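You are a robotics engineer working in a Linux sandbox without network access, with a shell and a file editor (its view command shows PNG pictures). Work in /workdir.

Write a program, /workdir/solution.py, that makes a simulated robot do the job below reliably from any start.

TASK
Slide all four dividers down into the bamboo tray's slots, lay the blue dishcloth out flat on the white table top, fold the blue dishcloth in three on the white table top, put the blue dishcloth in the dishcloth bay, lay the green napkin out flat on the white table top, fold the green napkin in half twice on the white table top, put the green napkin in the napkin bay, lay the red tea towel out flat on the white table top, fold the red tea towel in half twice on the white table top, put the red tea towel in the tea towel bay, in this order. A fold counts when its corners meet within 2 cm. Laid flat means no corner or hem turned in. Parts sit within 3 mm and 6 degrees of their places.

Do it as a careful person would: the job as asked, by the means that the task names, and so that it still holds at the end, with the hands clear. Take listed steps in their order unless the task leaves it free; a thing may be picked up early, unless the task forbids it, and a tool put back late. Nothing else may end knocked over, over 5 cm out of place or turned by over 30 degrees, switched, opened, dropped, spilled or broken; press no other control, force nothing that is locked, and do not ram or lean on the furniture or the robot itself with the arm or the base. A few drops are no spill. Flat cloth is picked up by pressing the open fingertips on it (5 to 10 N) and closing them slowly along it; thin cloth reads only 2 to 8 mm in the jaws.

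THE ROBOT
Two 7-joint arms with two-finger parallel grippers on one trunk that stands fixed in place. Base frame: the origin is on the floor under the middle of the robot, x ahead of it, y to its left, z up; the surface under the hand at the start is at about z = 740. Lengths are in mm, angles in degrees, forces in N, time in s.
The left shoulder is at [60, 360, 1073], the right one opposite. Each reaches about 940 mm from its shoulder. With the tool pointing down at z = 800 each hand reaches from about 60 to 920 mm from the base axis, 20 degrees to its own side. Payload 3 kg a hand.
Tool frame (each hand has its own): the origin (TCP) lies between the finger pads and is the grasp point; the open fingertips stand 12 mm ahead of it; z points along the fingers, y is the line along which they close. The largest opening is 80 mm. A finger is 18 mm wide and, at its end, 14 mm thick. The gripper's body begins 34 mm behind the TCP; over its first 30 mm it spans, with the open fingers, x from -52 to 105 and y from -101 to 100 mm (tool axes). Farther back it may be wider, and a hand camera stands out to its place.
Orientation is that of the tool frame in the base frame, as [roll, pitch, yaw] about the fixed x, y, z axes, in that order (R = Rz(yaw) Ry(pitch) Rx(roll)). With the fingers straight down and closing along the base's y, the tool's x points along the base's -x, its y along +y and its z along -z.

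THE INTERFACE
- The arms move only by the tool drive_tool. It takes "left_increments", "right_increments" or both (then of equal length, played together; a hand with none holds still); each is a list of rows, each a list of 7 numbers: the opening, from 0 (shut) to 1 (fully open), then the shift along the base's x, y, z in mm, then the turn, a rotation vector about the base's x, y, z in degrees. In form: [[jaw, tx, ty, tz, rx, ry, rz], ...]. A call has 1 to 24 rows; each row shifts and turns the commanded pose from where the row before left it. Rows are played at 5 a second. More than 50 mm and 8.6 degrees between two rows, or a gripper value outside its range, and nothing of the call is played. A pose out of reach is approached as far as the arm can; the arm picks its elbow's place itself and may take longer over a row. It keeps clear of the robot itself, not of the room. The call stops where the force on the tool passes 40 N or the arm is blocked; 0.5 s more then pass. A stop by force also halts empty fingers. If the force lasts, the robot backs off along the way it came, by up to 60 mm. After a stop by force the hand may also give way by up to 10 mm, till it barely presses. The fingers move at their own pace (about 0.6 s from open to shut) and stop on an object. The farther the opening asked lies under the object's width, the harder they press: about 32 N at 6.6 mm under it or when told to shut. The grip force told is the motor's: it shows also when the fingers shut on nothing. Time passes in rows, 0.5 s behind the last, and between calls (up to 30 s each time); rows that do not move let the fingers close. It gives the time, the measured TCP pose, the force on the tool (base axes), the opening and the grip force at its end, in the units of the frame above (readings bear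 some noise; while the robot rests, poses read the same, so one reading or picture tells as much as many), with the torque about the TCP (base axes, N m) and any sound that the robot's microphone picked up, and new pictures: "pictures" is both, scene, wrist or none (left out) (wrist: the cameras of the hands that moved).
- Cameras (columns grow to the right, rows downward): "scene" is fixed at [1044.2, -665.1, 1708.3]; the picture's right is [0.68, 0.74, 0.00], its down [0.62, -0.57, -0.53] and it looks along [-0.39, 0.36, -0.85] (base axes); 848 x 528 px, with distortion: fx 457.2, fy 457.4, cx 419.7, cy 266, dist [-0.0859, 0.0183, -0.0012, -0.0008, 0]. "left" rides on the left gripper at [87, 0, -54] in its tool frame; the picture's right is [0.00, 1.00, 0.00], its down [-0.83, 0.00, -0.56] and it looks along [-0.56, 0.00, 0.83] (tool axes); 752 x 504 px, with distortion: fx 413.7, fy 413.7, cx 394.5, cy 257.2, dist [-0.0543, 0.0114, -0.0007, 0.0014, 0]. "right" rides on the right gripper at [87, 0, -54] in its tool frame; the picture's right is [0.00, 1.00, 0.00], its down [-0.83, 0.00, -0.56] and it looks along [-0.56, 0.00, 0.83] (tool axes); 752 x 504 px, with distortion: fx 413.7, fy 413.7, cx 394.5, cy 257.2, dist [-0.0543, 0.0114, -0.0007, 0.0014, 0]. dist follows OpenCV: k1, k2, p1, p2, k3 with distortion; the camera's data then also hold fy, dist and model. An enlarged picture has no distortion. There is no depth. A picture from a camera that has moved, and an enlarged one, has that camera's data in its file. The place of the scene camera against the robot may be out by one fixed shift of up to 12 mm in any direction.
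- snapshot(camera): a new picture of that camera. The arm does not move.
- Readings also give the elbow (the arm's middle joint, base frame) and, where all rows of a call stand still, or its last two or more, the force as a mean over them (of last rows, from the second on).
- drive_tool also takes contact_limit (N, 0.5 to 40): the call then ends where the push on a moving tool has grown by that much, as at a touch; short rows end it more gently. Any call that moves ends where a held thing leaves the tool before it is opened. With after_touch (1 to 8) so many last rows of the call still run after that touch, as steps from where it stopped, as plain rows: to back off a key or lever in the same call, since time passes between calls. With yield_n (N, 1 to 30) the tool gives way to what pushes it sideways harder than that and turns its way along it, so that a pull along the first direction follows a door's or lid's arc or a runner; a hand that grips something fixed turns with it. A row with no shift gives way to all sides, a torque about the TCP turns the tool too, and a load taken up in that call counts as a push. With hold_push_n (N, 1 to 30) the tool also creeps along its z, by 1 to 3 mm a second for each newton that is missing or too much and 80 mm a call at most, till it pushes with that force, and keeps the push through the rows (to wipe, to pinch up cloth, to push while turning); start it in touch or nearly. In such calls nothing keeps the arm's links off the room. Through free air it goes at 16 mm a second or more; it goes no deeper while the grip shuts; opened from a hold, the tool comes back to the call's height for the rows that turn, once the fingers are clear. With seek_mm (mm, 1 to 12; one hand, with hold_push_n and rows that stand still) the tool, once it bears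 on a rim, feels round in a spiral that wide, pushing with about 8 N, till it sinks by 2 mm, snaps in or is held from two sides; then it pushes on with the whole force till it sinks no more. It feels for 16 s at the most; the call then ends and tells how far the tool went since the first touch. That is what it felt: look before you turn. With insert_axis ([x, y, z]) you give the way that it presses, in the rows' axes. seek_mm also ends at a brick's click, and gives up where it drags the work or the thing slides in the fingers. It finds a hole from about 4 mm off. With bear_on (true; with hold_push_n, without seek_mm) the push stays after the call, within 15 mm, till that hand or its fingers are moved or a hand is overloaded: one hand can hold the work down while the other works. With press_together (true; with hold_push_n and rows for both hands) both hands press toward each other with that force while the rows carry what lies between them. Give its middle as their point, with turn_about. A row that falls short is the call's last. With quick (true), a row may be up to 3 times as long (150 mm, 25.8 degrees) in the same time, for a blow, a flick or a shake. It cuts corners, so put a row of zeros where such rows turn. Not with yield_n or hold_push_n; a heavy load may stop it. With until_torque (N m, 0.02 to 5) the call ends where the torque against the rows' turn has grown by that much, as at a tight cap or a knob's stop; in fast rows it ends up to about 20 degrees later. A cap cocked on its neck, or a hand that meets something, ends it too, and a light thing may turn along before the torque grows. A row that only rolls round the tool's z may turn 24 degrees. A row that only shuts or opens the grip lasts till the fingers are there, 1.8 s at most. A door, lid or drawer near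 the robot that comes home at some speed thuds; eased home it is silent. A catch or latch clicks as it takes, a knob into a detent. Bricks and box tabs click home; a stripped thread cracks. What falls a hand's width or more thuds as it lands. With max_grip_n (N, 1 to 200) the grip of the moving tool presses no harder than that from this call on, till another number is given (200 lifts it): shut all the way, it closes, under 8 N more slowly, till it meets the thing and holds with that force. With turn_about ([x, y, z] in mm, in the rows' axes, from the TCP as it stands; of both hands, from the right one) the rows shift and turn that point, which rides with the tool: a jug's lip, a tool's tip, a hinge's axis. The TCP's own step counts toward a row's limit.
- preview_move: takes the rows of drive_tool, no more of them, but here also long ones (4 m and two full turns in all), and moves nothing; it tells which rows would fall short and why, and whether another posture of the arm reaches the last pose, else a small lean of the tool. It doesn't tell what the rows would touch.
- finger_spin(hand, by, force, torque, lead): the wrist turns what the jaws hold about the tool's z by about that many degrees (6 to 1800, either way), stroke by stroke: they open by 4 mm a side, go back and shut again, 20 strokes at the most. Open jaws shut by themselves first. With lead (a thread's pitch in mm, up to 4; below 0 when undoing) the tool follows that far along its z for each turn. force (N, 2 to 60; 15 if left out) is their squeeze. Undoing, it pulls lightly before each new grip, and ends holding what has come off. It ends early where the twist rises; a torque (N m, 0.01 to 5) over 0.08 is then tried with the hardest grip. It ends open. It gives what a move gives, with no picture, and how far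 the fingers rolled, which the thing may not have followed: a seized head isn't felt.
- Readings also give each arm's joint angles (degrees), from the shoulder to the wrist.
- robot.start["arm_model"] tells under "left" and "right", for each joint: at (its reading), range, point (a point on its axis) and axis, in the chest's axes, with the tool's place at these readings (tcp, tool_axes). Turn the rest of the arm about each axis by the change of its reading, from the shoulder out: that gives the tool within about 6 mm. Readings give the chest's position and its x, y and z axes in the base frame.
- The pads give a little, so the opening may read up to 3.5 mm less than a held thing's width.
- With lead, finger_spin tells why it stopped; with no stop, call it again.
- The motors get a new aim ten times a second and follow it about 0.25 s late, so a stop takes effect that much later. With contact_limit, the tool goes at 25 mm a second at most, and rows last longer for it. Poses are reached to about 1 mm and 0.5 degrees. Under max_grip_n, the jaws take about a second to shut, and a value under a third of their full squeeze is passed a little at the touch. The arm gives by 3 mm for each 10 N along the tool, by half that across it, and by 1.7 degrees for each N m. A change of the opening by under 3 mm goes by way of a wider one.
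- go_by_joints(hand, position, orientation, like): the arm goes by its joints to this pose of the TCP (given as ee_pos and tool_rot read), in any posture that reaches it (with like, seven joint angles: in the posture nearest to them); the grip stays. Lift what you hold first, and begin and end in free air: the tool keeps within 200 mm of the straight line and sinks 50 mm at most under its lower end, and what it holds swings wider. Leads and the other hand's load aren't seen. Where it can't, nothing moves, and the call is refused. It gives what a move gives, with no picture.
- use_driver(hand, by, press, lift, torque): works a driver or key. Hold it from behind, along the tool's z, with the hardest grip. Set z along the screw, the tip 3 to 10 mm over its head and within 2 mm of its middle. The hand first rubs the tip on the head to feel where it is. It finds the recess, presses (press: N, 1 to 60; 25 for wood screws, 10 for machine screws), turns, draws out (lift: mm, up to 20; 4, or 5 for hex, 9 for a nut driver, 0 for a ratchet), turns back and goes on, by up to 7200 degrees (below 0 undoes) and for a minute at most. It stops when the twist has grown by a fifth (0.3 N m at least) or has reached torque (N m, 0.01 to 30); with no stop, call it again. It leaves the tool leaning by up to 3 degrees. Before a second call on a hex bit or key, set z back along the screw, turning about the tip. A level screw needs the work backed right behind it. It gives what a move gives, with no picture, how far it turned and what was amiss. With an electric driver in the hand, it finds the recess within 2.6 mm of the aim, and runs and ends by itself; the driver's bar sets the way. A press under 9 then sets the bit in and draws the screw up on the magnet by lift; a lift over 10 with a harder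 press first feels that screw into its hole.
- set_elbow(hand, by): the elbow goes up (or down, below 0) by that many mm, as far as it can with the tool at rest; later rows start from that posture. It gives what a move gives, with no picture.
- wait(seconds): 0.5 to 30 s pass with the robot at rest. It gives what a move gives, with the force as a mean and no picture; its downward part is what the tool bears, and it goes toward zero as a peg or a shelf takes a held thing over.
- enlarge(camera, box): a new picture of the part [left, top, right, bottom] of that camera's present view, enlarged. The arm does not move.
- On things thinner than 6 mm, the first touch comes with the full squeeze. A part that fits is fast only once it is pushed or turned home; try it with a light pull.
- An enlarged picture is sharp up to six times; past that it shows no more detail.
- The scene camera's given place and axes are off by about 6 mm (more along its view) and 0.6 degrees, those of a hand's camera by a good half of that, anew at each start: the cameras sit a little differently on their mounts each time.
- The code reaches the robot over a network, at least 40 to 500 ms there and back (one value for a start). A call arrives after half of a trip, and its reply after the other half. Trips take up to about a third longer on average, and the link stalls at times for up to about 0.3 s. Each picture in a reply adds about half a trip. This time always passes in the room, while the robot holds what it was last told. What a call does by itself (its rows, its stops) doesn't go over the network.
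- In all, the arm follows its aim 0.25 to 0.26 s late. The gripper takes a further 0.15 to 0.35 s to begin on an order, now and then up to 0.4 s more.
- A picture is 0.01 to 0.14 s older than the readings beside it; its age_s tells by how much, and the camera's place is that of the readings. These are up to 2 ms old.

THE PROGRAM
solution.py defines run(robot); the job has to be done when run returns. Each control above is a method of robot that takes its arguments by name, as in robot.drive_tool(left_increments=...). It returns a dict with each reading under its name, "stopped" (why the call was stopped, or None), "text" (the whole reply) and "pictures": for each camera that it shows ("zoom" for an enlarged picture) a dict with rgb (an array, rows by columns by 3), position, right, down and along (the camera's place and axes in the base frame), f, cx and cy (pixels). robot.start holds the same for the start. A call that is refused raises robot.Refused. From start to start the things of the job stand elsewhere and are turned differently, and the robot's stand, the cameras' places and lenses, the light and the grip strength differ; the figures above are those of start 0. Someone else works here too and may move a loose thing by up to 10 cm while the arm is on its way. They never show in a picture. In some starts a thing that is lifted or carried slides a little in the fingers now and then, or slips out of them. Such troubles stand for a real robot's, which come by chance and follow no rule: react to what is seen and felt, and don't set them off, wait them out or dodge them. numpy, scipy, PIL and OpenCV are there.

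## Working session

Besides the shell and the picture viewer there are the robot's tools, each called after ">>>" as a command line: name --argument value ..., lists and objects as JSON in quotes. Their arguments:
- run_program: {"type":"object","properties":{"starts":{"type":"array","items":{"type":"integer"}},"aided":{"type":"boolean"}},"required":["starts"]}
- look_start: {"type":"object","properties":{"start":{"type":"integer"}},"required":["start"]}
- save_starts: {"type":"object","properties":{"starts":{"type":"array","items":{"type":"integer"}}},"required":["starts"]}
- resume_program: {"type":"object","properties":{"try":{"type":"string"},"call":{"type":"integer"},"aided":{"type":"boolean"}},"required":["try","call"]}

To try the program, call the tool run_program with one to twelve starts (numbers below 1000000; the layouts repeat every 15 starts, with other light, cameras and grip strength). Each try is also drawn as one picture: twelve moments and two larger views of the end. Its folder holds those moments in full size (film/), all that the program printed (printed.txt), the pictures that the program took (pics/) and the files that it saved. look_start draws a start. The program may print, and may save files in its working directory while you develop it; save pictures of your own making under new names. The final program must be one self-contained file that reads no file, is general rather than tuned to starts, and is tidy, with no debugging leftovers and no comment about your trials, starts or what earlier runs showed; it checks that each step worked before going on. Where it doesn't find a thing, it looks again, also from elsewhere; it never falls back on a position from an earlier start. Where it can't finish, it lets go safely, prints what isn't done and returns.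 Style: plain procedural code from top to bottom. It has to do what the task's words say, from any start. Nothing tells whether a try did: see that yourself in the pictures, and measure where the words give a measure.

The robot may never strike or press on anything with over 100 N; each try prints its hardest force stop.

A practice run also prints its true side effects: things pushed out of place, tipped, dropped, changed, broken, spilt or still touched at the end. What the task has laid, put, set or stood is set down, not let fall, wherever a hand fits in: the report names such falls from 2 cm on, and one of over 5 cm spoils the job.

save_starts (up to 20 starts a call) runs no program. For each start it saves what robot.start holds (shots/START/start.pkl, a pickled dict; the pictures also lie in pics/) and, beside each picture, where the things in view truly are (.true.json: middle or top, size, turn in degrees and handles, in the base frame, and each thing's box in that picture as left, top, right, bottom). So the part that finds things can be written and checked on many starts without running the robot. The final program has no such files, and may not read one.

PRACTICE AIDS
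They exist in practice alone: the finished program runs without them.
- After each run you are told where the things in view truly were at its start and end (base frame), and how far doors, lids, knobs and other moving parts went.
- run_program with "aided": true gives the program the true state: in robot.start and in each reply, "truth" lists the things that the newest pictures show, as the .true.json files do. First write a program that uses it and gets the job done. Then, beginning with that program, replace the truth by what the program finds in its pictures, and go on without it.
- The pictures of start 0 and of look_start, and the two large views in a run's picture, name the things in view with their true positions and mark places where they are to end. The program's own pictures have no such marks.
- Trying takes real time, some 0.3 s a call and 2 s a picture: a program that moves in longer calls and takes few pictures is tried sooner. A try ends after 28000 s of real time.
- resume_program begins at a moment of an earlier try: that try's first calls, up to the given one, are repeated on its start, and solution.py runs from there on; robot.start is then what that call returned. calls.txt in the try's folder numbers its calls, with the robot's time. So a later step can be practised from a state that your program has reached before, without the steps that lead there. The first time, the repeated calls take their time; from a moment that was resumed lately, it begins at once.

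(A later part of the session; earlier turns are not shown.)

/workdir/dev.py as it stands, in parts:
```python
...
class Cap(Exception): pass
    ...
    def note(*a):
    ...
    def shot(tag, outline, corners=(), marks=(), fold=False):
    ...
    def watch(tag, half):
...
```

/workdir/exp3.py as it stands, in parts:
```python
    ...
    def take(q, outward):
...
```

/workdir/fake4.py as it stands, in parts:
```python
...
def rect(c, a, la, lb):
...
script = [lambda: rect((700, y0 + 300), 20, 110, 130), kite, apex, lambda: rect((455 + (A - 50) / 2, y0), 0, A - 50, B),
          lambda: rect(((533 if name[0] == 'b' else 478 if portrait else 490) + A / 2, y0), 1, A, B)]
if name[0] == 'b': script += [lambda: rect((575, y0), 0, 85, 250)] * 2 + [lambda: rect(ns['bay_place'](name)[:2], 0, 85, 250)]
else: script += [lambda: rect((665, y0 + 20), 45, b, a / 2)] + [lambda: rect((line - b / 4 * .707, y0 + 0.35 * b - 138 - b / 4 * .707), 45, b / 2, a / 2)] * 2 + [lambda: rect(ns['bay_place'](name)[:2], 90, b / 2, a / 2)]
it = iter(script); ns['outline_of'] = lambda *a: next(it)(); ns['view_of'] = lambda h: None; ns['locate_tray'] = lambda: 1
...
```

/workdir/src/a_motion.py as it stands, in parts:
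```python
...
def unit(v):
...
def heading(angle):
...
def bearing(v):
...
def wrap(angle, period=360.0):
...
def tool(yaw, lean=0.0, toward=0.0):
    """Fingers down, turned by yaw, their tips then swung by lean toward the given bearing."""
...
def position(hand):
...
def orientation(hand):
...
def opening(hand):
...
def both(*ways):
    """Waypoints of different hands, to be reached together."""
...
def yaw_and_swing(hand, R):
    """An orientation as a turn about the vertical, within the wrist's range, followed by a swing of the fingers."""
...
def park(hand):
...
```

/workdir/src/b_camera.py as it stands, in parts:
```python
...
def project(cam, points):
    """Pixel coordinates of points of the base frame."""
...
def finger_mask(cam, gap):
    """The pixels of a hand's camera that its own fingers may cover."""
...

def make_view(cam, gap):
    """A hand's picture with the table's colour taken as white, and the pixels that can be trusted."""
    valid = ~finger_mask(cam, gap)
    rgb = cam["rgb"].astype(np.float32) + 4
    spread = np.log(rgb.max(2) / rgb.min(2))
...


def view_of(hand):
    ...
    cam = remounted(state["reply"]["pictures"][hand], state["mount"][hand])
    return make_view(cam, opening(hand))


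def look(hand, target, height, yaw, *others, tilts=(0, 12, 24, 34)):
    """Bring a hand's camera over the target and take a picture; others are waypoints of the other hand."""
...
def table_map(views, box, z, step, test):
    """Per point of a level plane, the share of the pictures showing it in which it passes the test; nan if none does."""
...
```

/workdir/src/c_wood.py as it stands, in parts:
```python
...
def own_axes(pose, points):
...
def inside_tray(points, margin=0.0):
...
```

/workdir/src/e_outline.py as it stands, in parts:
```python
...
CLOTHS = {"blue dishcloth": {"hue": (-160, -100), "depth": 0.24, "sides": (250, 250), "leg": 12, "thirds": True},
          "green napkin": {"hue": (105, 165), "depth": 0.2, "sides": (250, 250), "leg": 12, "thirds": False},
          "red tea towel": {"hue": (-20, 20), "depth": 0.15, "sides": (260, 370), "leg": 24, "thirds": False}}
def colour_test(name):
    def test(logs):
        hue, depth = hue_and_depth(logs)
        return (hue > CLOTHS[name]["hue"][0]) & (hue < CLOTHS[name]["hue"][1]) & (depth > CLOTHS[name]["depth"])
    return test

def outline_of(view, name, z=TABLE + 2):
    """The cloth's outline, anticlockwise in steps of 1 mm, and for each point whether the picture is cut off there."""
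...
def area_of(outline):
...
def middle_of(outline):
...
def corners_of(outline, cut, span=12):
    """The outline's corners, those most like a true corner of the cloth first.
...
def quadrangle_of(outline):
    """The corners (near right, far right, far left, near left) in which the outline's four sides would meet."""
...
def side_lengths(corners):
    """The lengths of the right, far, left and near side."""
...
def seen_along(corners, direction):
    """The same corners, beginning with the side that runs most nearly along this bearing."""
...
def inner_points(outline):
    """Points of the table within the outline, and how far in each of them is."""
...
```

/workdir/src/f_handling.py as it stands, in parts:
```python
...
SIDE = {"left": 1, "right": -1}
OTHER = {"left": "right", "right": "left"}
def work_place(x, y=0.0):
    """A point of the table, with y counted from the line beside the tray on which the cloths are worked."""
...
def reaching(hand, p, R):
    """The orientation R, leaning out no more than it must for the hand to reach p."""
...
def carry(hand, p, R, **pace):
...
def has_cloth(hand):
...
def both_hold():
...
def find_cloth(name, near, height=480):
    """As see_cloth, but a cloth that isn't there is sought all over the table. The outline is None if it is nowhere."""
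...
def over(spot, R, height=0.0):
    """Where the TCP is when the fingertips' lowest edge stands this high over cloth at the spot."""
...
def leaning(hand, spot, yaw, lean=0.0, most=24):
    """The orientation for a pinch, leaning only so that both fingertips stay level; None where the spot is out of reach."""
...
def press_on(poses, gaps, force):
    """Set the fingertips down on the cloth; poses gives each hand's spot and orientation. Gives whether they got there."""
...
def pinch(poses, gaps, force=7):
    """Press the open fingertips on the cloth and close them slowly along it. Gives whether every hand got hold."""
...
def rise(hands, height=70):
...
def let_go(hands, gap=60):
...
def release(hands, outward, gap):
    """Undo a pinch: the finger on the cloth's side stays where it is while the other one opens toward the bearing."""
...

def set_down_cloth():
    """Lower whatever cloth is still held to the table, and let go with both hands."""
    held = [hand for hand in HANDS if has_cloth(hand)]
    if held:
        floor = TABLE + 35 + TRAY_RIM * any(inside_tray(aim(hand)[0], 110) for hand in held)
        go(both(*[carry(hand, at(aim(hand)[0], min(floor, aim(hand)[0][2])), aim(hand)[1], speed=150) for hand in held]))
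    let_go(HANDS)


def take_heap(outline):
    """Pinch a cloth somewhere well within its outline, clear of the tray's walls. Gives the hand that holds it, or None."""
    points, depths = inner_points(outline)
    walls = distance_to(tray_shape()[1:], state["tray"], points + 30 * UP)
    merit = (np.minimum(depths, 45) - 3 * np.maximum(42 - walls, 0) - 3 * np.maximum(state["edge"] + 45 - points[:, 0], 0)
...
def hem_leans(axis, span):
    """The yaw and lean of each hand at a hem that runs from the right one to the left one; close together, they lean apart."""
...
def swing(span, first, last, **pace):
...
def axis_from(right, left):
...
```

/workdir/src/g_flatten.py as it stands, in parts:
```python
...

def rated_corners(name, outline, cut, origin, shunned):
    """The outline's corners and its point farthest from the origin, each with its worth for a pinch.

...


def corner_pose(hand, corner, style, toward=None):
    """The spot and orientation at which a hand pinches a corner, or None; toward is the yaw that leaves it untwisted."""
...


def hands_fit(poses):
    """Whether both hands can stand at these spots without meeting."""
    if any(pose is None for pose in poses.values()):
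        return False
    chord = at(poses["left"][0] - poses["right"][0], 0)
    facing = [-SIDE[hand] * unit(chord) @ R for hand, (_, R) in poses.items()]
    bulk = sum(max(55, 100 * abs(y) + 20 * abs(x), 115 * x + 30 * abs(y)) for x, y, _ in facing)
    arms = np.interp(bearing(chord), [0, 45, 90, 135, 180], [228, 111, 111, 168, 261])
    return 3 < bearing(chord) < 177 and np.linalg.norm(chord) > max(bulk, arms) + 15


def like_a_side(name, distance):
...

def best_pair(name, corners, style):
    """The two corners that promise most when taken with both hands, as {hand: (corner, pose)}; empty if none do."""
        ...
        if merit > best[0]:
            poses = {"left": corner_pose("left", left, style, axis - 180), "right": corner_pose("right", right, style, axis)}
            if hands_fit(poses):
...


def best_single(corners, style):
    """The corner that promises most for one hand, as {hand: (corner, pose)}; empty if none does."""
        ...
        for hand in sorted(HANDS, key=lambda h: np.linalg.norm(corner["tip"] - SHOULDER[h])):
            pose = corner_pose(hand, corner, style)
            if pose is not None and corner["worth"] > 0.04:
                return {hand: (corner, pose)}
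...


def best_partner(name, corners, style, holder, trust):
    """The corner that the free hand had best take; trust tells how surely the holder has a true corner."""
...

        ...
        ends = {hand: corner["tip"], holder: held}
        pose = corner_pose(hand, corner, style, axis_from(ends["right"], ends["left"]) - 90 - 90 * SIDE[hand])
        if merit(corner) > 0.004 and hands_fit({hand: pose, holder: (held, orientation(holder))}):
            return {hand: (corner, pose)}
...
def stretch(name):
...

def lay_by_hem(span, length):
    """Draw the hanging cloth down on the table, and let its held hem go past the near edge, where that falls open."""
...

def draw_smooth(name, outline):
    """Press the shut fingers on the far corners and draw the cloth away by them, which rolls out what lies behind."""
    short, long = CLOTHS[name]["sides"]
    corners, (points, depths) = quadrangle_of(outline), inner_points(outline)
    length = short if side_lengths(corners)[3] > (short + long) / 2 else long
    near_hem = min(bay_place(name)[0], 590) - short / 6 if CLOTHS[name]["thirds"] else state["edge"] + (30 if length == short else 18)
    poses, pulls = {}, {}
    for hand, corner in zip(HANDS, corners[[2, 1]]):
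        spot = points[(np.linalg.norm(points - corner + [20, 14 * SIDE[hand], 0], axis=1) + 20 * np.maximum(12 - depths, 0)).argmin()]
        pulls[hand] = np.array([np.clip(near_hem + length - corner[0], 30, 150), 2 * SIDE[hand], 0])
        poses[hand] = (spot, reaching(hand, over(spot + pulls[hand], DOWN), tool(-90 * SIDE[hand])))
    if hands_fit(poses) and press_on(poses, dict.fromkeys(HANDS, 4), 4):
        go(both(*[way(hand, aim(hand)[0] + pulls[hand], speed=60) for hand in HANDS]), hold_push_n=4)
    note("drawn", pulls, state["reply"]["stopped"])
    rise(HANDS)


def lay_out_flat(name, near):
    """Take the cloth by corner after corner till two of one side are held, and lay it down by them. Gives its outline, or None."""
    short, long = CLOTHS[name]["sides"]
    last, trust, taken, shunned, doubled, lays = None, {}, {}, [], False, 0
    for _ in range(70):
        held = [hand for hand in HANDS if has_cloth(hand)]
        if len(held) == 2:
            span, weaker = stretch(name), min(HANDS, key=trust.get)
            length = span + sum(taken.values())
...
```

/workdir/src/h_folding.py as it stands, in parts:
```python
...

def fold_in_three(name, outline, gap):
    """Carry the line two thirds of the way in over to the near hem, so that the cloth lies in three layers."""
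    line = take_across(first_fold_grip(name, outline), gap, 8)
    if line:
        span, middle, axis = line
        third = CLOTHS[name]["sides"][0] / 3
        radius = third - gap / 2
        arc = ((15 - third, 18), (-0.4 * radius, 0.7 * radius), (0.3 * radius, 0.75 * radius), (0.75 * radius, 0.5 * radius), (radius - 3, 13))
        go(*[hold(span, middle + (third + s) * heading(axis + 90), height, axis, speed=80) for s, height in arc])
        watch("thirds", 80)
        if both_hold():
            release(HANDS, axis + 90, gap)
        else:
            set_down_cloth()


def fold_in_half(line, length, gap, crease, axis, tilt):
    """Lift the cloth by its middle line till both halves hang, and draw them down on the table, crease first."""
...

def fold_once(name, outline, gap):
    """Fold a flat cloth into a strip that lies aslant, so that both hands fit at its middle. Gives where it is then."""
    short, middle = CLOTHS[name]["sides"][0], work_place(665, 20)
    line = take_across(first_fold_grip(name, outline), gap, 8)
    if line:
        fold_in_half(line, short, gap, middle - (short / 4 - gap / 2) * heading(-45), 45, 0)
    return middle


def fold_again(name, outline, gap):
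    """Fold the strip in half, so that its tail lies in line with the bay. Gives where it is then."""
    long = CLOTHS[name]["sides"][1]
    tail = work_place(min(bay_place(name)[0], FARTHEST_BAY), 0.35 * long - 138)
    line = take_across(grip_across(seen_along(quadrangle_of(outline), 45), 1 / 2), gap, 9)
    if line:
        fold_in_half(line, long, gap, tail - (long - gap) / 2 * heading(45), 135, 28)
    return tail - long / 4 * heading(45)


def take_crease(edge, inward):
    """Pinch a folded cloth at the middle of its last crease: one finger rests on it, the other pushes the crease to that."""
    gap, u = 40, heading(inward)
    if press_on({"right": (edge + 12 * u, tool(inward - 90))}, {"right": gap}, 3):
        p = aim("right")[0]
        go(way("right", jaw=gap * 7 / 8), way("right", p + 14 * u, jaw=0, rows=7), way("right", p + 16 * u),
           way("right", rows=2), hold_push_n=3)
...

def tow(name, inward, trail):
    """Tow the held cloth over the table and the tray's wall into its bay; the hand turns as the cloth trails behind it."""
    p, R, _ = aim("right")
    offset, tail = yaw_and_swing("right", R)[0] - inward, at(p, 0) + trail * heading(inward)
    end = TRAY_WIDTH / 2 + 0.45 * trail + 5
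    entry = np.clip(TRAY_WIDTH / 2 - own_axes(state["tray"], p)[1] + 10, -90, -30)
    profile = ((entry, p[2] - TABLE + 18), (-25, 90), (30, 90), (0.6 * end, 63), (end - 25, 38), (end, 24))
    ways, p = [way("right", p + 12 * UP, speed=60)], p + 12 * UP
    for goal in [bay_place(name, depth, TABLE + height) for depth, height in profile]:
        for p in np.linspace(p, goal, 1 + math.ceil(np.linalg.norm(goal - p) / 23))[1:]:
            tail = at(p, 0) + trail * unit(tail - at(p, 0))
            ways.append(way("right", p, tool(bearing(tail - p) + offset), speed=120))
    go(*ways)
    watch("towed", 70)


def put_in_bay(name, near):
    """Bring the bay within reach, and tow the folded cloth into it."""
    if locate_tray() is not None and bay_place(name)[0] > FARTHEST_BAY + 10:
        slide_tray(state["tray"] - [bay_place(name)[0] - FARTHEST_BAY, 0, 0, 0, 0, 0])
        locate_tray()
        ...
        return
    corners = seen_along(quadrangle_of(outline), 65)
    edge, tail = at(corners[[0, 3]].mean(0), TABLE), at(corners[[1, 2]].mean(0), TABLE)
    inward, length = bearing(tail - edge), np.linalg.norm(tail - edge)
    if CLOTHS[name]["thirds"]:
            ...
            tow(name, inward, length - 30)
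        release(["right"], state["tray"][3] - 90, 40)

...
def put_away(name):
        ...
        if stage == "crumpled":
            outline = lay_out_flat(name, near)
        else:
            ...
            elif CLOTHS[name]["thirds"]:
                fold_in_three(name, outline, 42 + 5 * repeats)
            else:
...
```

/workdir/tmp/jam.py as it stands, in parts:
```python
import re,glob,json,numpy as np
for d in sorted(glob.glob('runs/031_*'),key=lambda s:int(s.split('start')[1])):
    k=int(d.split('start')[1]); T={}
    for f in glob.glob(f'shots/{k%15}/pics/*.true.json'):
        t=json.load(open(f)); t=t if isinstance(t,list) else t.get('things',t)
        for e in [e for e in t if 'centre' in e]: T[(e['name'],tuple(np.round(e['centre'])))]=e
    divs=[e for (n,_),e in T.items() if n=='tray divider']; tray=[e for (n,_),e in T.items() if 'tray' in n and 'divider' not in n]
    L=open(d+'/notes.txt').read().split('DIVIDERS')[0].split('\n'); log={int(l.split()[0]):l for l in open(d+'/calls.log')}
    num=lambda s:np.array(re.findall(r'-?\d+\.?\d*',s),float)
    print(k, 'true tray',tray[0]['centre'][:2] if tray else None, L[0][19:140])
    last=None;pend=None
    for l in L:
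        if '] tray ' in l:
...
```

View /workdir/tmp/m.png

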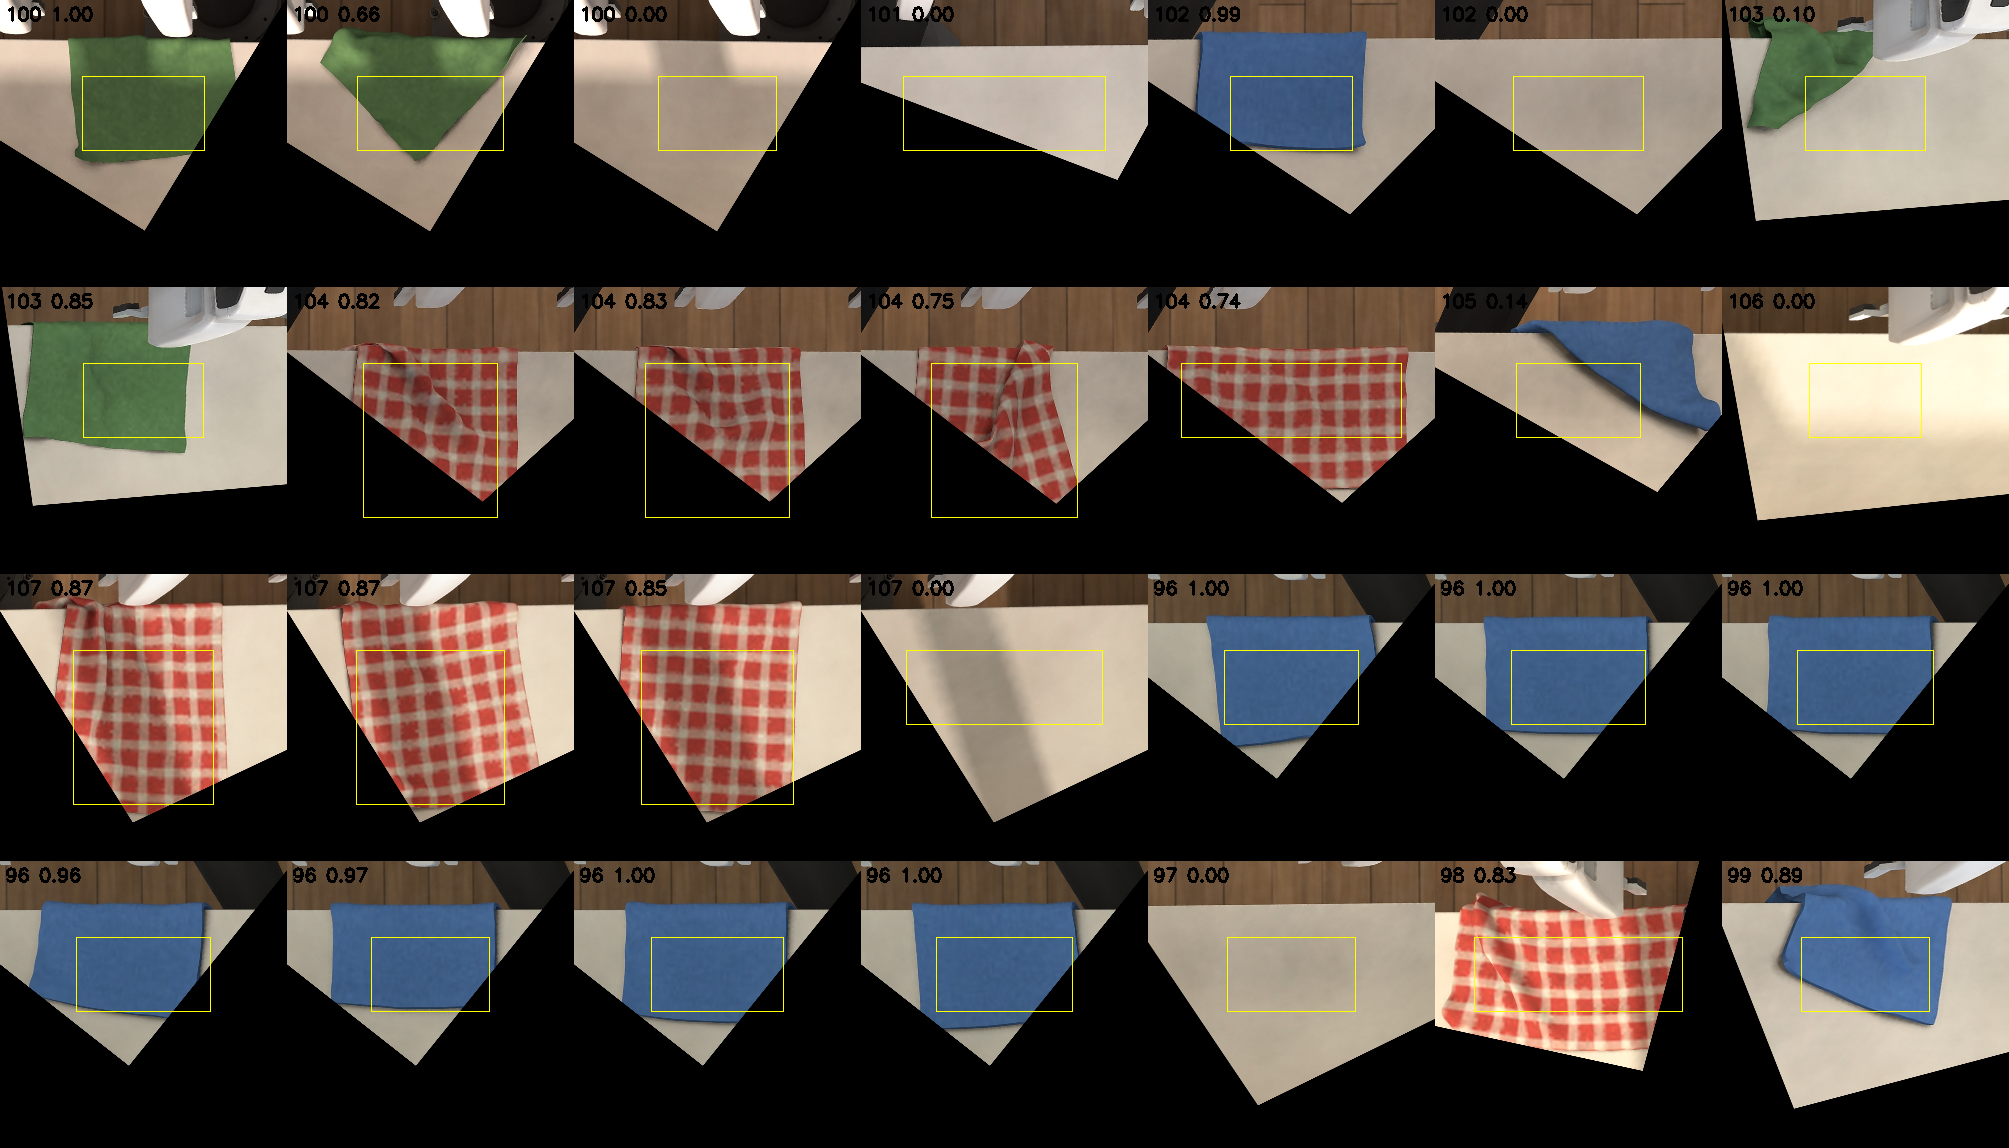

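```bash
cd /workdir; python3 - <<'E'
import re
def sub(path, old, new):
    t=open(path).read(); assert t.count(old)==1,(path,old[:60],t.count(old)); open(path,'w').write(t.replace(old,new))
def func(path, name, new):
    t=open(path).read()
    m=re.search(r'^def %s\(.*?(?=^\n\n(?:def |# |[A-Z])|\Z)'%name,t,re.S|re.M); assert m,(name)
    open(path,'w').write(t[:m.start()]+new.strip('\n')+'\n'+t[m.end():])
open('ed.py','w').write('''import re
def sub(path, old, new):
    t=open(path).read(); assert t.count(old)==1,(path,old[:60],t.count(old)); open(path,'w').write(t.replace(old,new))
def func(path, name, new):
    t=open(path).read()
    m=re.search(r'^def %s\\(.*?(?=^\\n\\n(?:def |# |[A-Z])|\\Z)'%name,t,re.S|re.M); assert m,(name)
    open(path,'w').write(t[:m.start()]+new.strip('\\n')+'\\n'+t[m.end():])
''')
B='src/b_camera.py'
sub(B,'''def make_view(cam, gap):
    """A hand's picture with the table's colour taken as white, and the pixels that can be trusted."""
    valid = ~finger_mask(cam, gap)
''','''def make_view(cam, valid):
    """A picture with the table's colour taken as white; valid marks the pixels that can be trusted."""
''')
sub(B,"    return make_view(cam, opening(hand))\n",'''    return make_view(cam, ~finger_mask(cam, opening(hand)))


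def scene_view(corners):
    """A new picture of the scene camera, ready for measuring the part of the table within these corners."""
    cam = state["robot"].snapshot(camera="scene")["pictures"]["scene"]
    return make_view(cam, cv2.fillConvexPoly(np.zeros(cam["rgb"].shape[:2], np.uint8), np.int32(project(cam, corners)), 1) > 0)
''')
E_='src/e_outline.py'
sub(E_,'''        return (hue > CLOTHS[name]["hue"][0]) & (hue < CLOTHS[name]["hue"][1]) & (depth > CLOTHS[name]["depth"])
''','''        low, high = CLOTHS[name]["hue"]
        return (hue > low) & (hue < high) & (depth > CLOTHS[name]["depth"]) & (logs.max(-1) > -1.7)
''')
F='src/f_handling.py'
func(F,'set_down_cloth','''
def set_down_cloth():
    """Bring whatever cloth is still held well over the table, lower it, and let go with both hands."""
    held = [hand for hand in HANDS if has_cloth(hand)]
    if held:
        nearest = min(aim(hand)[0][0] for hand in held)
        if nearest < state["edge"] + 70:
            inward = [state["edge"] + 230 - nearest, 0, 40]
            go(both(*[carry(hand, aim(hand)[0] + inward, aim(hand)[1], speed=150) if hand in held else park(hand) for hand in HANDS]))
        floor = TABLE + 35 + TRAY_RIM * any(inside_tray(aim(hand)[0], 110) for hand in held)
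        go(both(*[carry(hand, at(aim(hand)[0], min(floor, aim(hand)[0][2])), aim(hand)[1], speed=150) for hand in held]))
    let_go(HANDS)
''')
func(F,'hold','''
def hold(span, middle, height, axis, **pace):
    """The waypoint at which a held hem lies along this axis, this high over the place of its middle."""
    ways = []
    for hand, (yaw, lean) in hem_leans(axis, span).items():
        R = tool(yaw, lean, yaw)
        ways.append(carry(hand, over(middle + SIDE[hand] * span / 2 * heading(axis), R, height), R, **pace))
    return both(*ways)
''')
G='src/g_flatten.py'
func(G,'rated_corners','''
def rated_corners(name, outline, cut, origin, shunned, layered):
    """The outline's corners and its point farthest from the origin, each with its worth and style for a pinch.

    shunned lists places that promise less, each with a radius; layered tells that corners may lie on one another."""
    corners = corners_of(outline, cut, CLOTHS[name]["leg"])[:8]
    distances = np.linalg.norm((outline - origin)[:, :2], axis=1) * (outline[:, 0] > state["edge"] + 25)
    k = distances.argmax()
    if not cut[k]:
        around = outline.take(range(k - 35, k + 36), 0, mode="wrap").mean(0)
        corners.append({"tip": outline[k], "inward": bearing(around - outline[k]), "angle": 64, "rating": 0.08})
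    for corner in corners:
        corner["misses"] = sum(np.linalg.norm((corner["tip"] - p)[:2]) < radius for p, radius in shunned)
        corner["worth"] = (corner["rating"] + 0.05) * 0.35 ** corner["misses"]
        corner["out"] = np.linalg.norm((corner["tip"] - origin)[:2]) / max(distances[k], 1)
        corner["style"] = ON_TOP if layered and corner["angle"] > 65 else ASTRIDE
    return corners
''')
func(G,'corner_pose','''
def corner_pose(hand, corner, toward=None, apart=1000):
    """The spot and orientation at which a hand pinches a corner, or None.

    toward is the yaw that leaves the corner untwisted; the hand leans back if the other one is not far apart."""
    depth, gap = corner["style"]
    depth += np.clip((88 - corner["angle"]) / 5, 0, 8) + 5 * min(corner["misses"], 2)
    spot = at(corner["tip"] + depth * heading(corner["inward"]), TABLE)
    middle = bearing(spot - SHOULDER[hand]) - 45 * SIDE[hand]
    toward = middle if toward is None else toward
    wanted = toward + wrap(corner["inward"] - toward)
    yaw = np.clip(wanted, max(middle - 155, -40 * SIDE[hand] - 175), min(middle + 155, -40 * SIDE[hand] + 175))
    R = leaning(hand, spot, yaw, np.clip((290 - apart) / 4, 0, 17) * (abs(wrap(yaw - toward)) < 80))
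    on_table = spot[0] - abs(heading(yaw)[1]) * (gap / 2 + 7) > state["edge"] + 6 and not inside_tray(spot, 60)
    return (spot, R) if R is not None and on_table and abs(yaw - wanted) < 25 else None
''')
func(G,'hands_fit','''
def hands_fit(poses):
    """Whether both hands can stand at these spots without meeting."""
    if any(pose is None for pose in poses.values()):
        return False
    chord = at(sum(SIDE[hand] * (spot - 110 * R[:, 2]) for hand, (spot, R) in poses.items()), 0)
    facing = [-SIDE[hand] * unit(chord) @ R for hand, (_, R) in poses.items()]
    bulk = sum(max(55, 130 * abs(y) + 15 * abs(x), 115 * x + 30 * abs(y)) for x, y, _ in facing)
    arms = np.interp(bearing(chord), [0, 45, 90, 135, 180], [228, 111, 111, 168, 261])
    return 3 < bearing(chord) < 177 and np.linalg.norm(chord) > max(bulk, arms) + 18
''')
sub(G,'def best_pair(name, corners, style):','def best_pair(name, corners):')
sub(G,'''corner_pose("left", left, style, axis - 180), "right": corner_pose("right", right, style, axis)}''','''corner_pose("left", left, axis - 180, distance), "right": corner_pose("right", right, axis, distance)}''')
sub(G,'def best_single(corners, style):','def best_single(corners):')
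sub(G,'pose = corner_pose(hand, corner, style)\n','pose = corner_pose(hand, corner)\n')
sub(G,'def best_partner(name, corners, style, holder, trust):','def best_partner(name, corners, holder, trust):')
sub(G,'''        pose = corner_pose(hand, corner, style, axis_from(ends["right"], ends["left"]) - 90 - 90 * SIDE[hand])
''','''        toward = axis_from(ends["right"], ends["left"]) - 90 - 90 * SIDE[hand]
        pose = corner_pose(hand, corner, toward, np.linalg.norm(corner["tip"] - held))
''')
func(G,'lay_by_hem','''
def lay_by_hem(name, span, length):
    """Draw the hanging cloth down on the table, and let its held hem go past the near edge, where that falls open.

    The hands keep hold where too little of the cloth lies on the table to keep it there. Gives whether they let go."""
    edge, y = state["edge"], work_place(0)[1]
    end, start = work_place(edge - 20), work_place(min(edge + length + 72, 880))
    go(hold(span, work_place(700), length + 10, 90), hold(span, start, length - 5, 90, speed=150),
       hold(span, start, length - 5, 90, rows=3), hold(span, end + [70, 0, 0], 32, 90, speed=200), hold(span, end, 8, 90, speed=150))
    view = scene_view([work_place(x, y) for x, y in ((edge, -330), (1000, -330), (1000, 330), (edge, 330))])
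    box = (edge + 55, edge + length - 80, y - span / 2 + 15, y + span / 2 - 15)
    covered = ndimage.grey_closing(np.nan_to_num(table_map([view], box, TABLE + 3, 4, colour_test(name)), nan=1), 6)
    note("covered", covered.mean(), both_hold())
    watch("held", 110)
    laid = both_hold() and covered.mean() > 0.78
    if laid:
        let_go(HANDS)
    return laid
''')
func(G,'draw_smooth','''
def draw_smooth(name, outline):
    """Press the shut fingers on the far corners and draw the cloth away by them, which rolls out what lies behind."""
    short, long = CLOTHS[name]["sides"]
    corners, (points, depths) = quadrangle_of(outline), inner_points(outline)
    length = short if side_lengths(corners)[3] > (short + long) / 2 else long
    near_hem = min(bay_place(name)[0], 590) - short / 6 if CLOTHS[name]["thirds"] else state["edge"] + 32
    poses, pulls = {}, {}
    for hand, corner in zip(HANDS, corners[[2, 1]]):
        spot = points[(np.linalg.norm(points - corner + [20, 14 * SIDE[hand], 0], axis=1) + 20 * np.maximum(12 - depths, 0)).argmin()]
        pull = min(np.clip(near_hem + length - corner[0], 20, 200), 870 - spot[0])
        pulls[hand] = np.array([pull, SIDE[hand] * (2 if pull > 30 else 8), 0])
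        poses[hand] = (spot, reaching(hand, over(spot + pulls[hand], DOWN), tool(-90 * SIDE[hand])))
    if hands_fit(poses) and press_on(poses, dict.fromkeys(HANDS, 4), 4):
        go(both(*[way(hand, aim(hand)[0] + pulls[hand], speed=60) for hand in HANDS]), hold_push_n=4)
    note("drawn", pulls, state["reply"]["stopped"])
    rise(HANDS)


def lean_back(hand):
    """The waypoint at which a hand that holds the cloth leaves room for the other one."""
    p, R, _ = aim(hand)
    yaw = yaw_and_swing(hand, R)[0]
    return carry(hand, at(p, TABLE + 38 + 32 * inside_tray(p, 130)), tool(yaw, 20, yaw))
''')
func(G,'lay_out_flat','''
def lay_out_flat(name, near, layered):
    """Take the cloth by corner after corner till two of one side are held, and lay it down by them. Gives its outline, or None.

    layered tells that the cloth may lie doubled, corner on corner."""
    short, long = CLOTHS[name]["sides"]
    last, trust, taken, shunned, stretches = None, {}, {}, [], 0
    for _ in range(90):
        held = [hand for hand in HANDS if has_cloth(hand)]
        if len(held) == 2:
            span, weaker = stretch(name), min(HANDS, key=trust.get)
            length = span + sum(taken.values())
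            side = next((side for side in (short, long) if abs(length - side) < 25), None)
            layered = side is not None or (short == long and length > 1.25 * long)
            last, shunned, near, stretches = None, [], work_place(620), stretches + 1
            trust[OTHER[weaker]] *= 0.8
            if both_hold() and side and lay_by_hem(name, span, short + long - side):
                last, layered = "laid", False
            elif both_hold() and spread(name, span, weaker):
                last, shunned = "spread", [(position(weaker), 70)] * (not side)
            continue
        if held and last != "spread":
            hang_and_draw(name, held[0])
            last, shunned, layered, near = "spread", [], False, at(position(held[0]), TABLE)
            continue
        on_top = layered and stretches % 3 != 2
        if held:
            hand, spot = OTHER[held[0]], position(held[0])
            view = look(hand, (590, spot[1] + 270 * SIDE[hand]), 480, -180 * SIDE[hand], lean_back(held[0]))
            outline, cut = outline_of(view, name)
            corners = [] if outline is None else rated_corners(name, outline, cut, spot, shunned, on_top)
            chosen = best_partner(name, corners, held[0], trust[held[0]]) if len(shunned) < 4 else {}
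            shot("partner %s %.2f" % (on_top, trust[held[0]]), outline, corners, [c["tip"] for c, _ in chosen.values()])
            if not chosen:
                set_down_cloth()
                last, shunned, near = None, [(spot, 70)] * int(trust[held[0]] < 0.5), work_place(650)
                continue
        else:
            outline, cut = find_cloth(name, near)
            if outline is None or is_flat(name, outline):
                return outline
            near, share = middle_of(outline), area_of(outline) / short / long
            if share > {"laid": 0.55, "drawn": 0.93}.get(last, 9):
                shot("draw %.2f" % share, outline)
                draw_smooth(name, outline)
                last, near = "drawn" if last == "laid" else None, near + [40, 0, 0]
                continue
            corners = rated_corners(name, outline, cut, near, shunned, on_top and share < 0.65)
            chosen = (last != "laid" and best_pair(name, corners)) or best_single(corners)
            shot("take %s %.2f" % (on_top, share), outline, corners, [c["tip"] for c, _ in chosen.values()])
            last = None
            if not chosen:
                hand = take_heap(outline)
                trust[hand], taken[hand] = 0, 35
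                continue
        gaps = {hand: corner["style"][1] for hand, (corner, _) in chosen.items()}
        pinch({hand: pose for hand, (_, pose) in chosen.items()}, gaps)
        for hand, (corner, (spot, _)) in chosen.items():
            trust[hand] = corner["rating"] * (0.3 if layered and corner["style"] == ASTRIDE else 1) + 0.25 * len(held)
            taken[hand] = 5 + 0.7 * np.linalg.norm(corner["tip"] - spot)
            if not has_cloth(hand):
                shunned += [(corner["tip"], 15)] * (1 if np.linalg.norm(position(hand) - spot) < 35 else 4)
        let_go([hand for hand in chosen if not has_cloth(hand)], max(gaps.values()))
    set_down_cloth()
    return None
''')
H='src/h_folding.py'
func(H,'fold_in_half','''
def lay_crease(gap, outward, *ways):
    """Carry the pinched crease along the waypoints and undo the pinch; a cloth that has left one hand is just set down."""
    if both_hold():
        go(*ways)
        watch("down", 70)
    if both_hold():
        release(HANDS, outward, gap)
    else:
        set_down_cloth()
''')
func(H,'fold_in_three','''
def fold_in_three(name, outline, gap):
    """Carry the line two thirds of the way in over to the near hem, so that the cloth lies in three layers."""
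    line = take_across(first_fold_grip(name, outline), gap, 8)
    if line:
        span, middle, axis = line
        third = CLOTHS[name]["sides"][0] / 3
        radius = third - gap / 2
        arc = ((15 - third, 18), (-0.4 * radius, 0.7 * radius), (0.3 * radius, 0.75 * radius), (0.75 * radius, 0.5 * radius), (radius - 3, 13))
        lay_crease(gap, axis + 90, *[hold(span, middle + (third + s) * heading(axis + 90), height, axis, speed=80) for s, height in arc])
    state["facing"] = 90
    return middle_of(outline)
''')
func(H,'fold_once','''
def fold_once(name, outline, gap):
    """Lift the cloth by its middle line till both halves hang, and draw them down on the table, crease first.

    The strip is laid aslant, so that both hands fit at its middle."""
    short, place, back = CLOTHS[name]["sides"][0], work_place(665, 20), heading(-45)
    line = take_across(first_fold_grip(name, outline), gap, 8)
    if line:
        span, middle, axis = line
        free, crease = (short - gap) / 2, place - (short / 4 - gap / 2) * back
        start = crease + (free + 45) * back
        go(*swing(span, (middle, free + 25, axis), (start, free + 25, 45), speed=130), hold(span, start, free + 15, 45, rows=4))
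        path = ((free + 20, free - 10), (free / 2 + 32, free / 2 + 5), (40, 25), (0, 7))
        lay_crease(gap, 135, *[hold(span, crease + s * back, height, 45, speed=120) for s, height in path])
    return place
''')
func(H,'fold_again','''
def fold_again(name, outline, gap):
    """Lift the strip by its middle, and draw both halves over the table's near edge, which lays them on one another."""
    long = CLOTHS[name]["sides"][1]
    crease = work_place(np.clip(bay_place(name)[0], state["edge"] + long / 2 + 50, FARTHEST_BAY - 15))
    line = take_across(grip_across(seen_along(quadrangle_of(outline), 45), 1 / 2), gap, 9)
    if line:
        span, middle, axis = line
        height, brink = (long - gap) / 2 + 25, work_place(state["edge"] - 90)
        go(*swing(span, (middle, height, axis), (work_place(580), height, 90), speed=130))
        watch("lifted", 80)
        lay_crease(gap, 0, hold(span, brink, height, 90, speed=200), hold(span, brink, 14, 90, speed=200), hold(span, brink, 14, 90, rows=2),
                   hold(span, crease - [40, 0, 0], 14, 90, speed=130), hold(span, crease, 7, 90, speed=100))
    state["facing"] = 180
    return crease - [long / 4, 0, 0]
''')
func(H,'tow','''
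def tow(name, inward, trail):
    """Tow the held cloth over the table and the tray's wall into its bay.

    The hand turns as the cloth trails behind it, and swings wide to bring the tail in line with the bay."""
    p, R, _ = aim("right")
    offset, tail = yaw_and_swing("right", R)[0] - inward, at(p, TABLE) + trail * heading(inward)
    end, across = TRAY_WIDTH / 2 + 0.45 * trail + 5, heading(state["tray"][3])
    depths, heights = (-100, -25, 30, 0.6 * end, end - 25, end), (p[2] - TABLE + 16, 90, 90, 63, 38, 24)
    ways, p = [way("right", p + 12 * UP, speed=60)], at(p, TABLE)
    depth = TRAY_WIDTH / 2 - own_axes(state["tray"], p)[1]
    while depth < end - 1:
        wide = np.clip(0.6 * (bay_place(name) - tail) @ across, -45, 45) * np.clip(-depth / 120, 0, 1)
        p = p + min(23, end - depth) * unit(bay_place(name, depth + 60) + wide * across - p)
        depth, tail = TRAY_WIDTH / 2 - own_axes(state["tray"], p)[1], p + trail * unit(tail - p)
        ways.append(way("right", p + np.interp(depth, depths, heights) * UP, tool(bearing(tail - p) + offset), speed=120))
    go(*ways)
    state["facing"] = yaw_and_swing("right", orientation("right"))[0] - offset
    watch("towed", 70)
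''')
sub(H,'corners = seen_along(quadrangle_of(outline), 65)','corners = seen_along(quadrangle_of(outline), state["facing"])')
sub(H,"inward, length = bearing(tail - edge), np.linalg.norm(tail - edge)","inward, length = bearing(tail - edge) % 360, np.linalg.norm(tail - edge)")
sub(H,'''        release(["right"], state["tray"][3] - 90, 40)''','''        release(["right"], state["facing"] - 180, 40)''')
sub(H,"outline = lay_out_flat(name, near)","outline = lay_out_flat(name, near, setbacks > 0)")
sub(H,"                fold_in_three(name, outline, 42 + 5 * repeats)","                near = fold_in_three(name, outline, 42 + 5 * repeats)")
E
sed -i 's/^ns\[.holds.\] = lambda \*a: True/ns["holds"] = lambda *a: True; ns["scene_view"] = lambda c: None; ns["table_map"] = lambda *a: np.ones((9, 9))/' fake4.py
python3 - <<'E'
t=open('/workdir/fake4.py').read()
t=t.replace("[lambda: rect((line - b / 4 * .707, y0 + 0.35 * b - 138 - b / 4 * .707), 45, b / 2, a / 2)] * 2","[lambda: rect((720 - b / 4, y0), 0, b / 2, a / 2)] * 2")
t=t.replace("478 if portrait else 490","492")
open('/workdir/fake4.py','w').write(t)
E
for a in "0 -505" "1 -455" "2 -555" "2 -505 p"; do echo "== $a"; python3 fake4.py $a; done
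```

```text
== 0 -505
[ 0] shot 1 take False 0.23 area 14295 at [700. 300.] [110. 130. 110. 130.] [0.6 0.8]
[ 0] pinch {'left': [60, 761.0, 3.0]}
[ 0] shot 2 partner False 0.99 area 22477 at [740.9  -9.5] [134.1 331.5 134.1 331.5] [ 66.4 109.2]
[ 0] pinch {'right': [60, 761.8, 3.0]}
[ 0] stretched 227 314 [3.0, 3.0] taut
[ 0] shot 3 partner True 0.80 area 25495 at [713.7  -0.4] [165.7 313.6 174.7  78.3] [37.8  1.1]
[ 0] pinch {'left': [42, 763.0, 3.0]}
[ 0] stretched 203 215 [3.0, 3.0] taut
[ 0] covered 1.0 True
[ 0] shot 4 draw 0.80 area 49996 at [555.   0.] [200. 250. 200. 250.] [0.6 0.8]
[ 0] drawn {'left': array([128.3,   2. ,   0. ]), 'right': array([128.3,  -2. ,   0. ])} None
[ 0] shot 5 crumpled > flat area 62496 at [658.  -0.] [250. 250. 250. 250.] [0.6 0.8]
[ 0] pinch {'left': [42, 761.0, 3.0], 'right': [42, 761.0, 3.0]}
[ 0] shot 6 flat > folded area 21246 at [575.   0.] [ 85. 250.  85. 250.] [0.6 0.8]
[ 0] pinch {'right': [80, 761.0, 3.0]}
[ 0] shot 7 folded > in its bay area 21246 at [ 575. -505.] [ 85. 250.  85. 250.] [0.6 0.8]
in its bay [533.6, -505.0, 1046.4] [ 752. -505.  740.    0.    0.    0.]
== 1 -455
[ 0] shot 1 take False 0.23 area 14295 at [700. 350.] [110. 130. 110. 130.] [0.6 0.8]
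[ 0] pinch {'left': [60, 761.0, 3.0]}
[ 0] shot 2 partner False 0.99 area 22477 at [740.9  40.5] [134.1 331.5 134.1 331.5] [ 66.4 109.2]
[ 0] pinch {'right': [60, 763.1, 3.0]}
[ 0] stretched 227 314 [3.0, 3.0] taut
[ 0] shot 3 partner True 0.80 area 25495 at [713.7  49.6] [165.7 313.6 174.7  78.3] [37.8  1.1]
[ 0] pinch {'left': [42, 763.0, 3.0]}
[ 0] stretched 203 215 [3.0, 3.0] taut
[ 0] covered 1.0 True
[ 0] shot 4 draw 0.80 area 49996 at [555.  50.] [200. 250. 200. 250.] [0.6 0.8]
[ 0] drawn {'left': array([87.,  2.,  0.]), 'right': array([87., -2.,  0.])} None
[ 0] shot 5 crumpled > flat area 62496 at [617.  50.] [250. 250. 250. 250.] [0.6 0.8]
[ 0] pinch {'left': [42, 761.0, 3.0], 'right': [42, 761.0, 3.0]}
[ 0] shot 6 flat > folded once area 31245 at [665.  70.] [125. 250. 125. 250.] [0.6 0.8]
[ 0] pinch {'left': [56, 763.3, 3.0], 'right': [56, 762.6, 3.0]}
[ 0] shot 7 folded once > folded area 15621 at [657.5  50. ] [125. 125. 125. 125.] [0.6 0.8]
[ 0] crease [692.  50. 761.] 3.0 None
[ 0] shot 8 folded > in its bay area 15621 at [ 725. -455.] [125. 125. 125. 125.] [0.6 0.8]
in its bay [683.6, -455.0, 1046.4] [ 752. -455.  740.    0.    0.    0.]
== 2 -555
[ 0] shot 1 take False 0.15 area 14295 at [700. 250.] [110. 130. 110. 130.] [0.6 0.8]
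[ 0] pinch {'left': [60, 761.0, 3.0]}
   lean left (36, array([ 609., -259., 1231.])) hang_and_draw
   lean left (36, array([ 609., -259., 1231.])) hang_and_draw
   lean left (33, array([ 616., -227., 1197.])) hang_and_draw
[ 0] shot 2 partner False 0.99 area 30367 at [733.5  -9.7] [139.9 430.1 139.9 430.1] [ 69.9 119. ]
[ 0] pinch {'right': [60, 762.9, 3.0]}
[ 0] stretched 238 412 [3.0, 3.0] taut
[ 0] shot 3 partner False 0.79 area 41473 at [674.8 -50.1] [200.4 410.3 200.4 410.3] [ 99.5 163.4]
[ 0] pinch {'right': [60, 761.0, 3.0]}
[ 0] stretched 336 335 [3.0, 3.0] taut
[ 0] covered 1.0 True
[ 0] shot 4 draw 0.81 area 77696 at [560. -50.] [210. 370. 210. 370.] [0.6 0.8]
[ 0] drawn {'left': array([87.,  2.,  0.]), 'right': array([87., -2.,  0.])} None
[ 0] shot 5 crumpled > flat area 96195 at [622. -50.] [260. 370. 260. 370.] [0.6 0.8]
[ 0] pinch {'left': [42, 761.0, 3.0], 'right': [42, 761.0, 3.0]}
   lean left (34, array([865.,  15., 889.])) fold_once
[ 0] shot 6 flat > folded once area 48095 at [665. -30.] [130. 370. 130. 370.] [0.6 0.8]
[ 0] pinch {'left': [56, 763.2, 3.0], 'right': [56, 762.6, 3.0]}
[ 0] shot 7 folded once > folded area 24046 at [627.5 -50. ] [185. 130. 185. 130.] [0.6 0.8]
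[ 0] crease [692. -50. 761.] 3.0 None
[ 0] shot 8 folded > in its bay area 24046 at [ 735. -555.] [130. 185. 130. 185.] [0.6 0.8]
in its bay [693.6, -555.0, 1046.4] [ 585. -555.  740.    0.    0.    0.]
== 2 -505 p
[ 0] shot 1 take False 0.15 area 14295 at [700. 300.] [110. 130. 110. 130.] [0.6 0.8]
[ 0] pinch {'left': [60, 761.0, 3.0]}
[ 0] shot 2 partner False 0.99 area 30367 at [733.5  40.3] [139.9 430.1 139.9 430.1] [ 69.9 119. ]
[ 0] pinch {'right': [60, 761.0, 3.0]}
[ 0] stretched 406 412 [3.0, 3.0] taut
[ 0] shot 3 partner False 0.79 area 41473 at [674.8  -0.1] [200.4 410.3 200.4 410.3] [ 99.5 163.4]
[ 0] pinch {'right': [60, 761.0, 3.0]}
[ 0] stretched 336 225 [3.0, 3.0] taut
   lean left (34, array([ 880.,  113., 1120.])) lay_by_hem
   lean right (34, array([ 880., -113., 1120.])) lay_by_hem
[ 0] covered 1.0 True
[ 0] shot 4 draw 0.86 area 83196 at [615.   0.] [320. 260. 320. 260.] [0.6 0.8]
[ 0] drawn {'left': array([87.,  2.,  0.]), 'right': array([87., -2.,  0.])} None
[ 0] shot 5 draw 1.00 area 96196 at [677.  -0.] [370. 260. 370. 260.] [0.6 0.8]
   LOW BODY left (749, array([835., 112., 761.]), 24) press_on
   LOW BODY right (745, array([ 839., -106.,  761.]), 26) press_on
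   LOW BODY left (749, array([835., 112., 761.]), 24) press_on
   LOW BODY right (745, array([ 838., -106.,  761.]), 26) press_on
   LOW BODY left (749, array([845., 116., 761.]), 24) draw_smooth
   LOW BODY right (745, array([ 848., -110.,  761.]), 26) draw_smooth
[ 0] drawn {'left': array([20.,  8.,  0.]), 'right': array([20., -8.,  0.])} None
[ 0] shot 6 take False 0.50 area 48095 at [665.  20.] [130. 370. 130. 370.] [0.6 0.8]
[ 0] pinch {'left': [60, 761.0, 3.0], 'right': [60, 761.0, 3.0]}Traceback (most recent call last):
  File "/workdir/fake4.py", line 54, in <module>
    print(ns['put_away'](name), f.r['right_ee_pos'], st['tray'])
          ~~~~~~~~~~~~~~^^^^^^
  File "/workdir/src/h_folding.py", line 178, in put_away
    outline = lay_out_flat(name, near, setbacks > 0)
  File "/workdir/src/g_flatten.py", line 205, in lay_out_flat
    span, weaker = stretch(name), min(HANDS, key=trust.get)
                   ~~~~~~~^^^^^^
  File "/workdir/src/g_flatten.py", line 134, in stretch
    go(both(*[way(hand, aim(hand)[0] + SIDE[hand] * more * heading(90), speed=25) for hand in HANDS]), contact_limit=2.5)
    ~~^^^^^^^^^^^^^^^^^^^^^^^^^^^^^^^^^^^^^^^^^^^^^^^^^^^^^^^^^^^^^^^^^^^^^^^^^^^^^^^^^^^^^^^^^^^^^^^^^^^^^^^^^^^^^^^^^^^
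  File "/workdir/src/a_motion.py", line 138, in go
    reply = take_reply(state["robot"].drive_tool(**arguments, **options, **({"quick": True} if quick else {})))
                       ~~~~~~~~~~~~~~~~~~~~~~~~~^^^^^^^^^^^^^^^^^^^^^^^^^^^^^^^^^^^^^^^^^^^^^^^^^^^^^^^^^^^^^^
  File "/workdir/fake4.py", line 11, in drive
    want = taut.pop(0); now = f.r['left_ee_pos'][1] - f.r['right_ee_pos'][1]; e = (want + 8 - now) / 2
IndexError: pop from empty list
```

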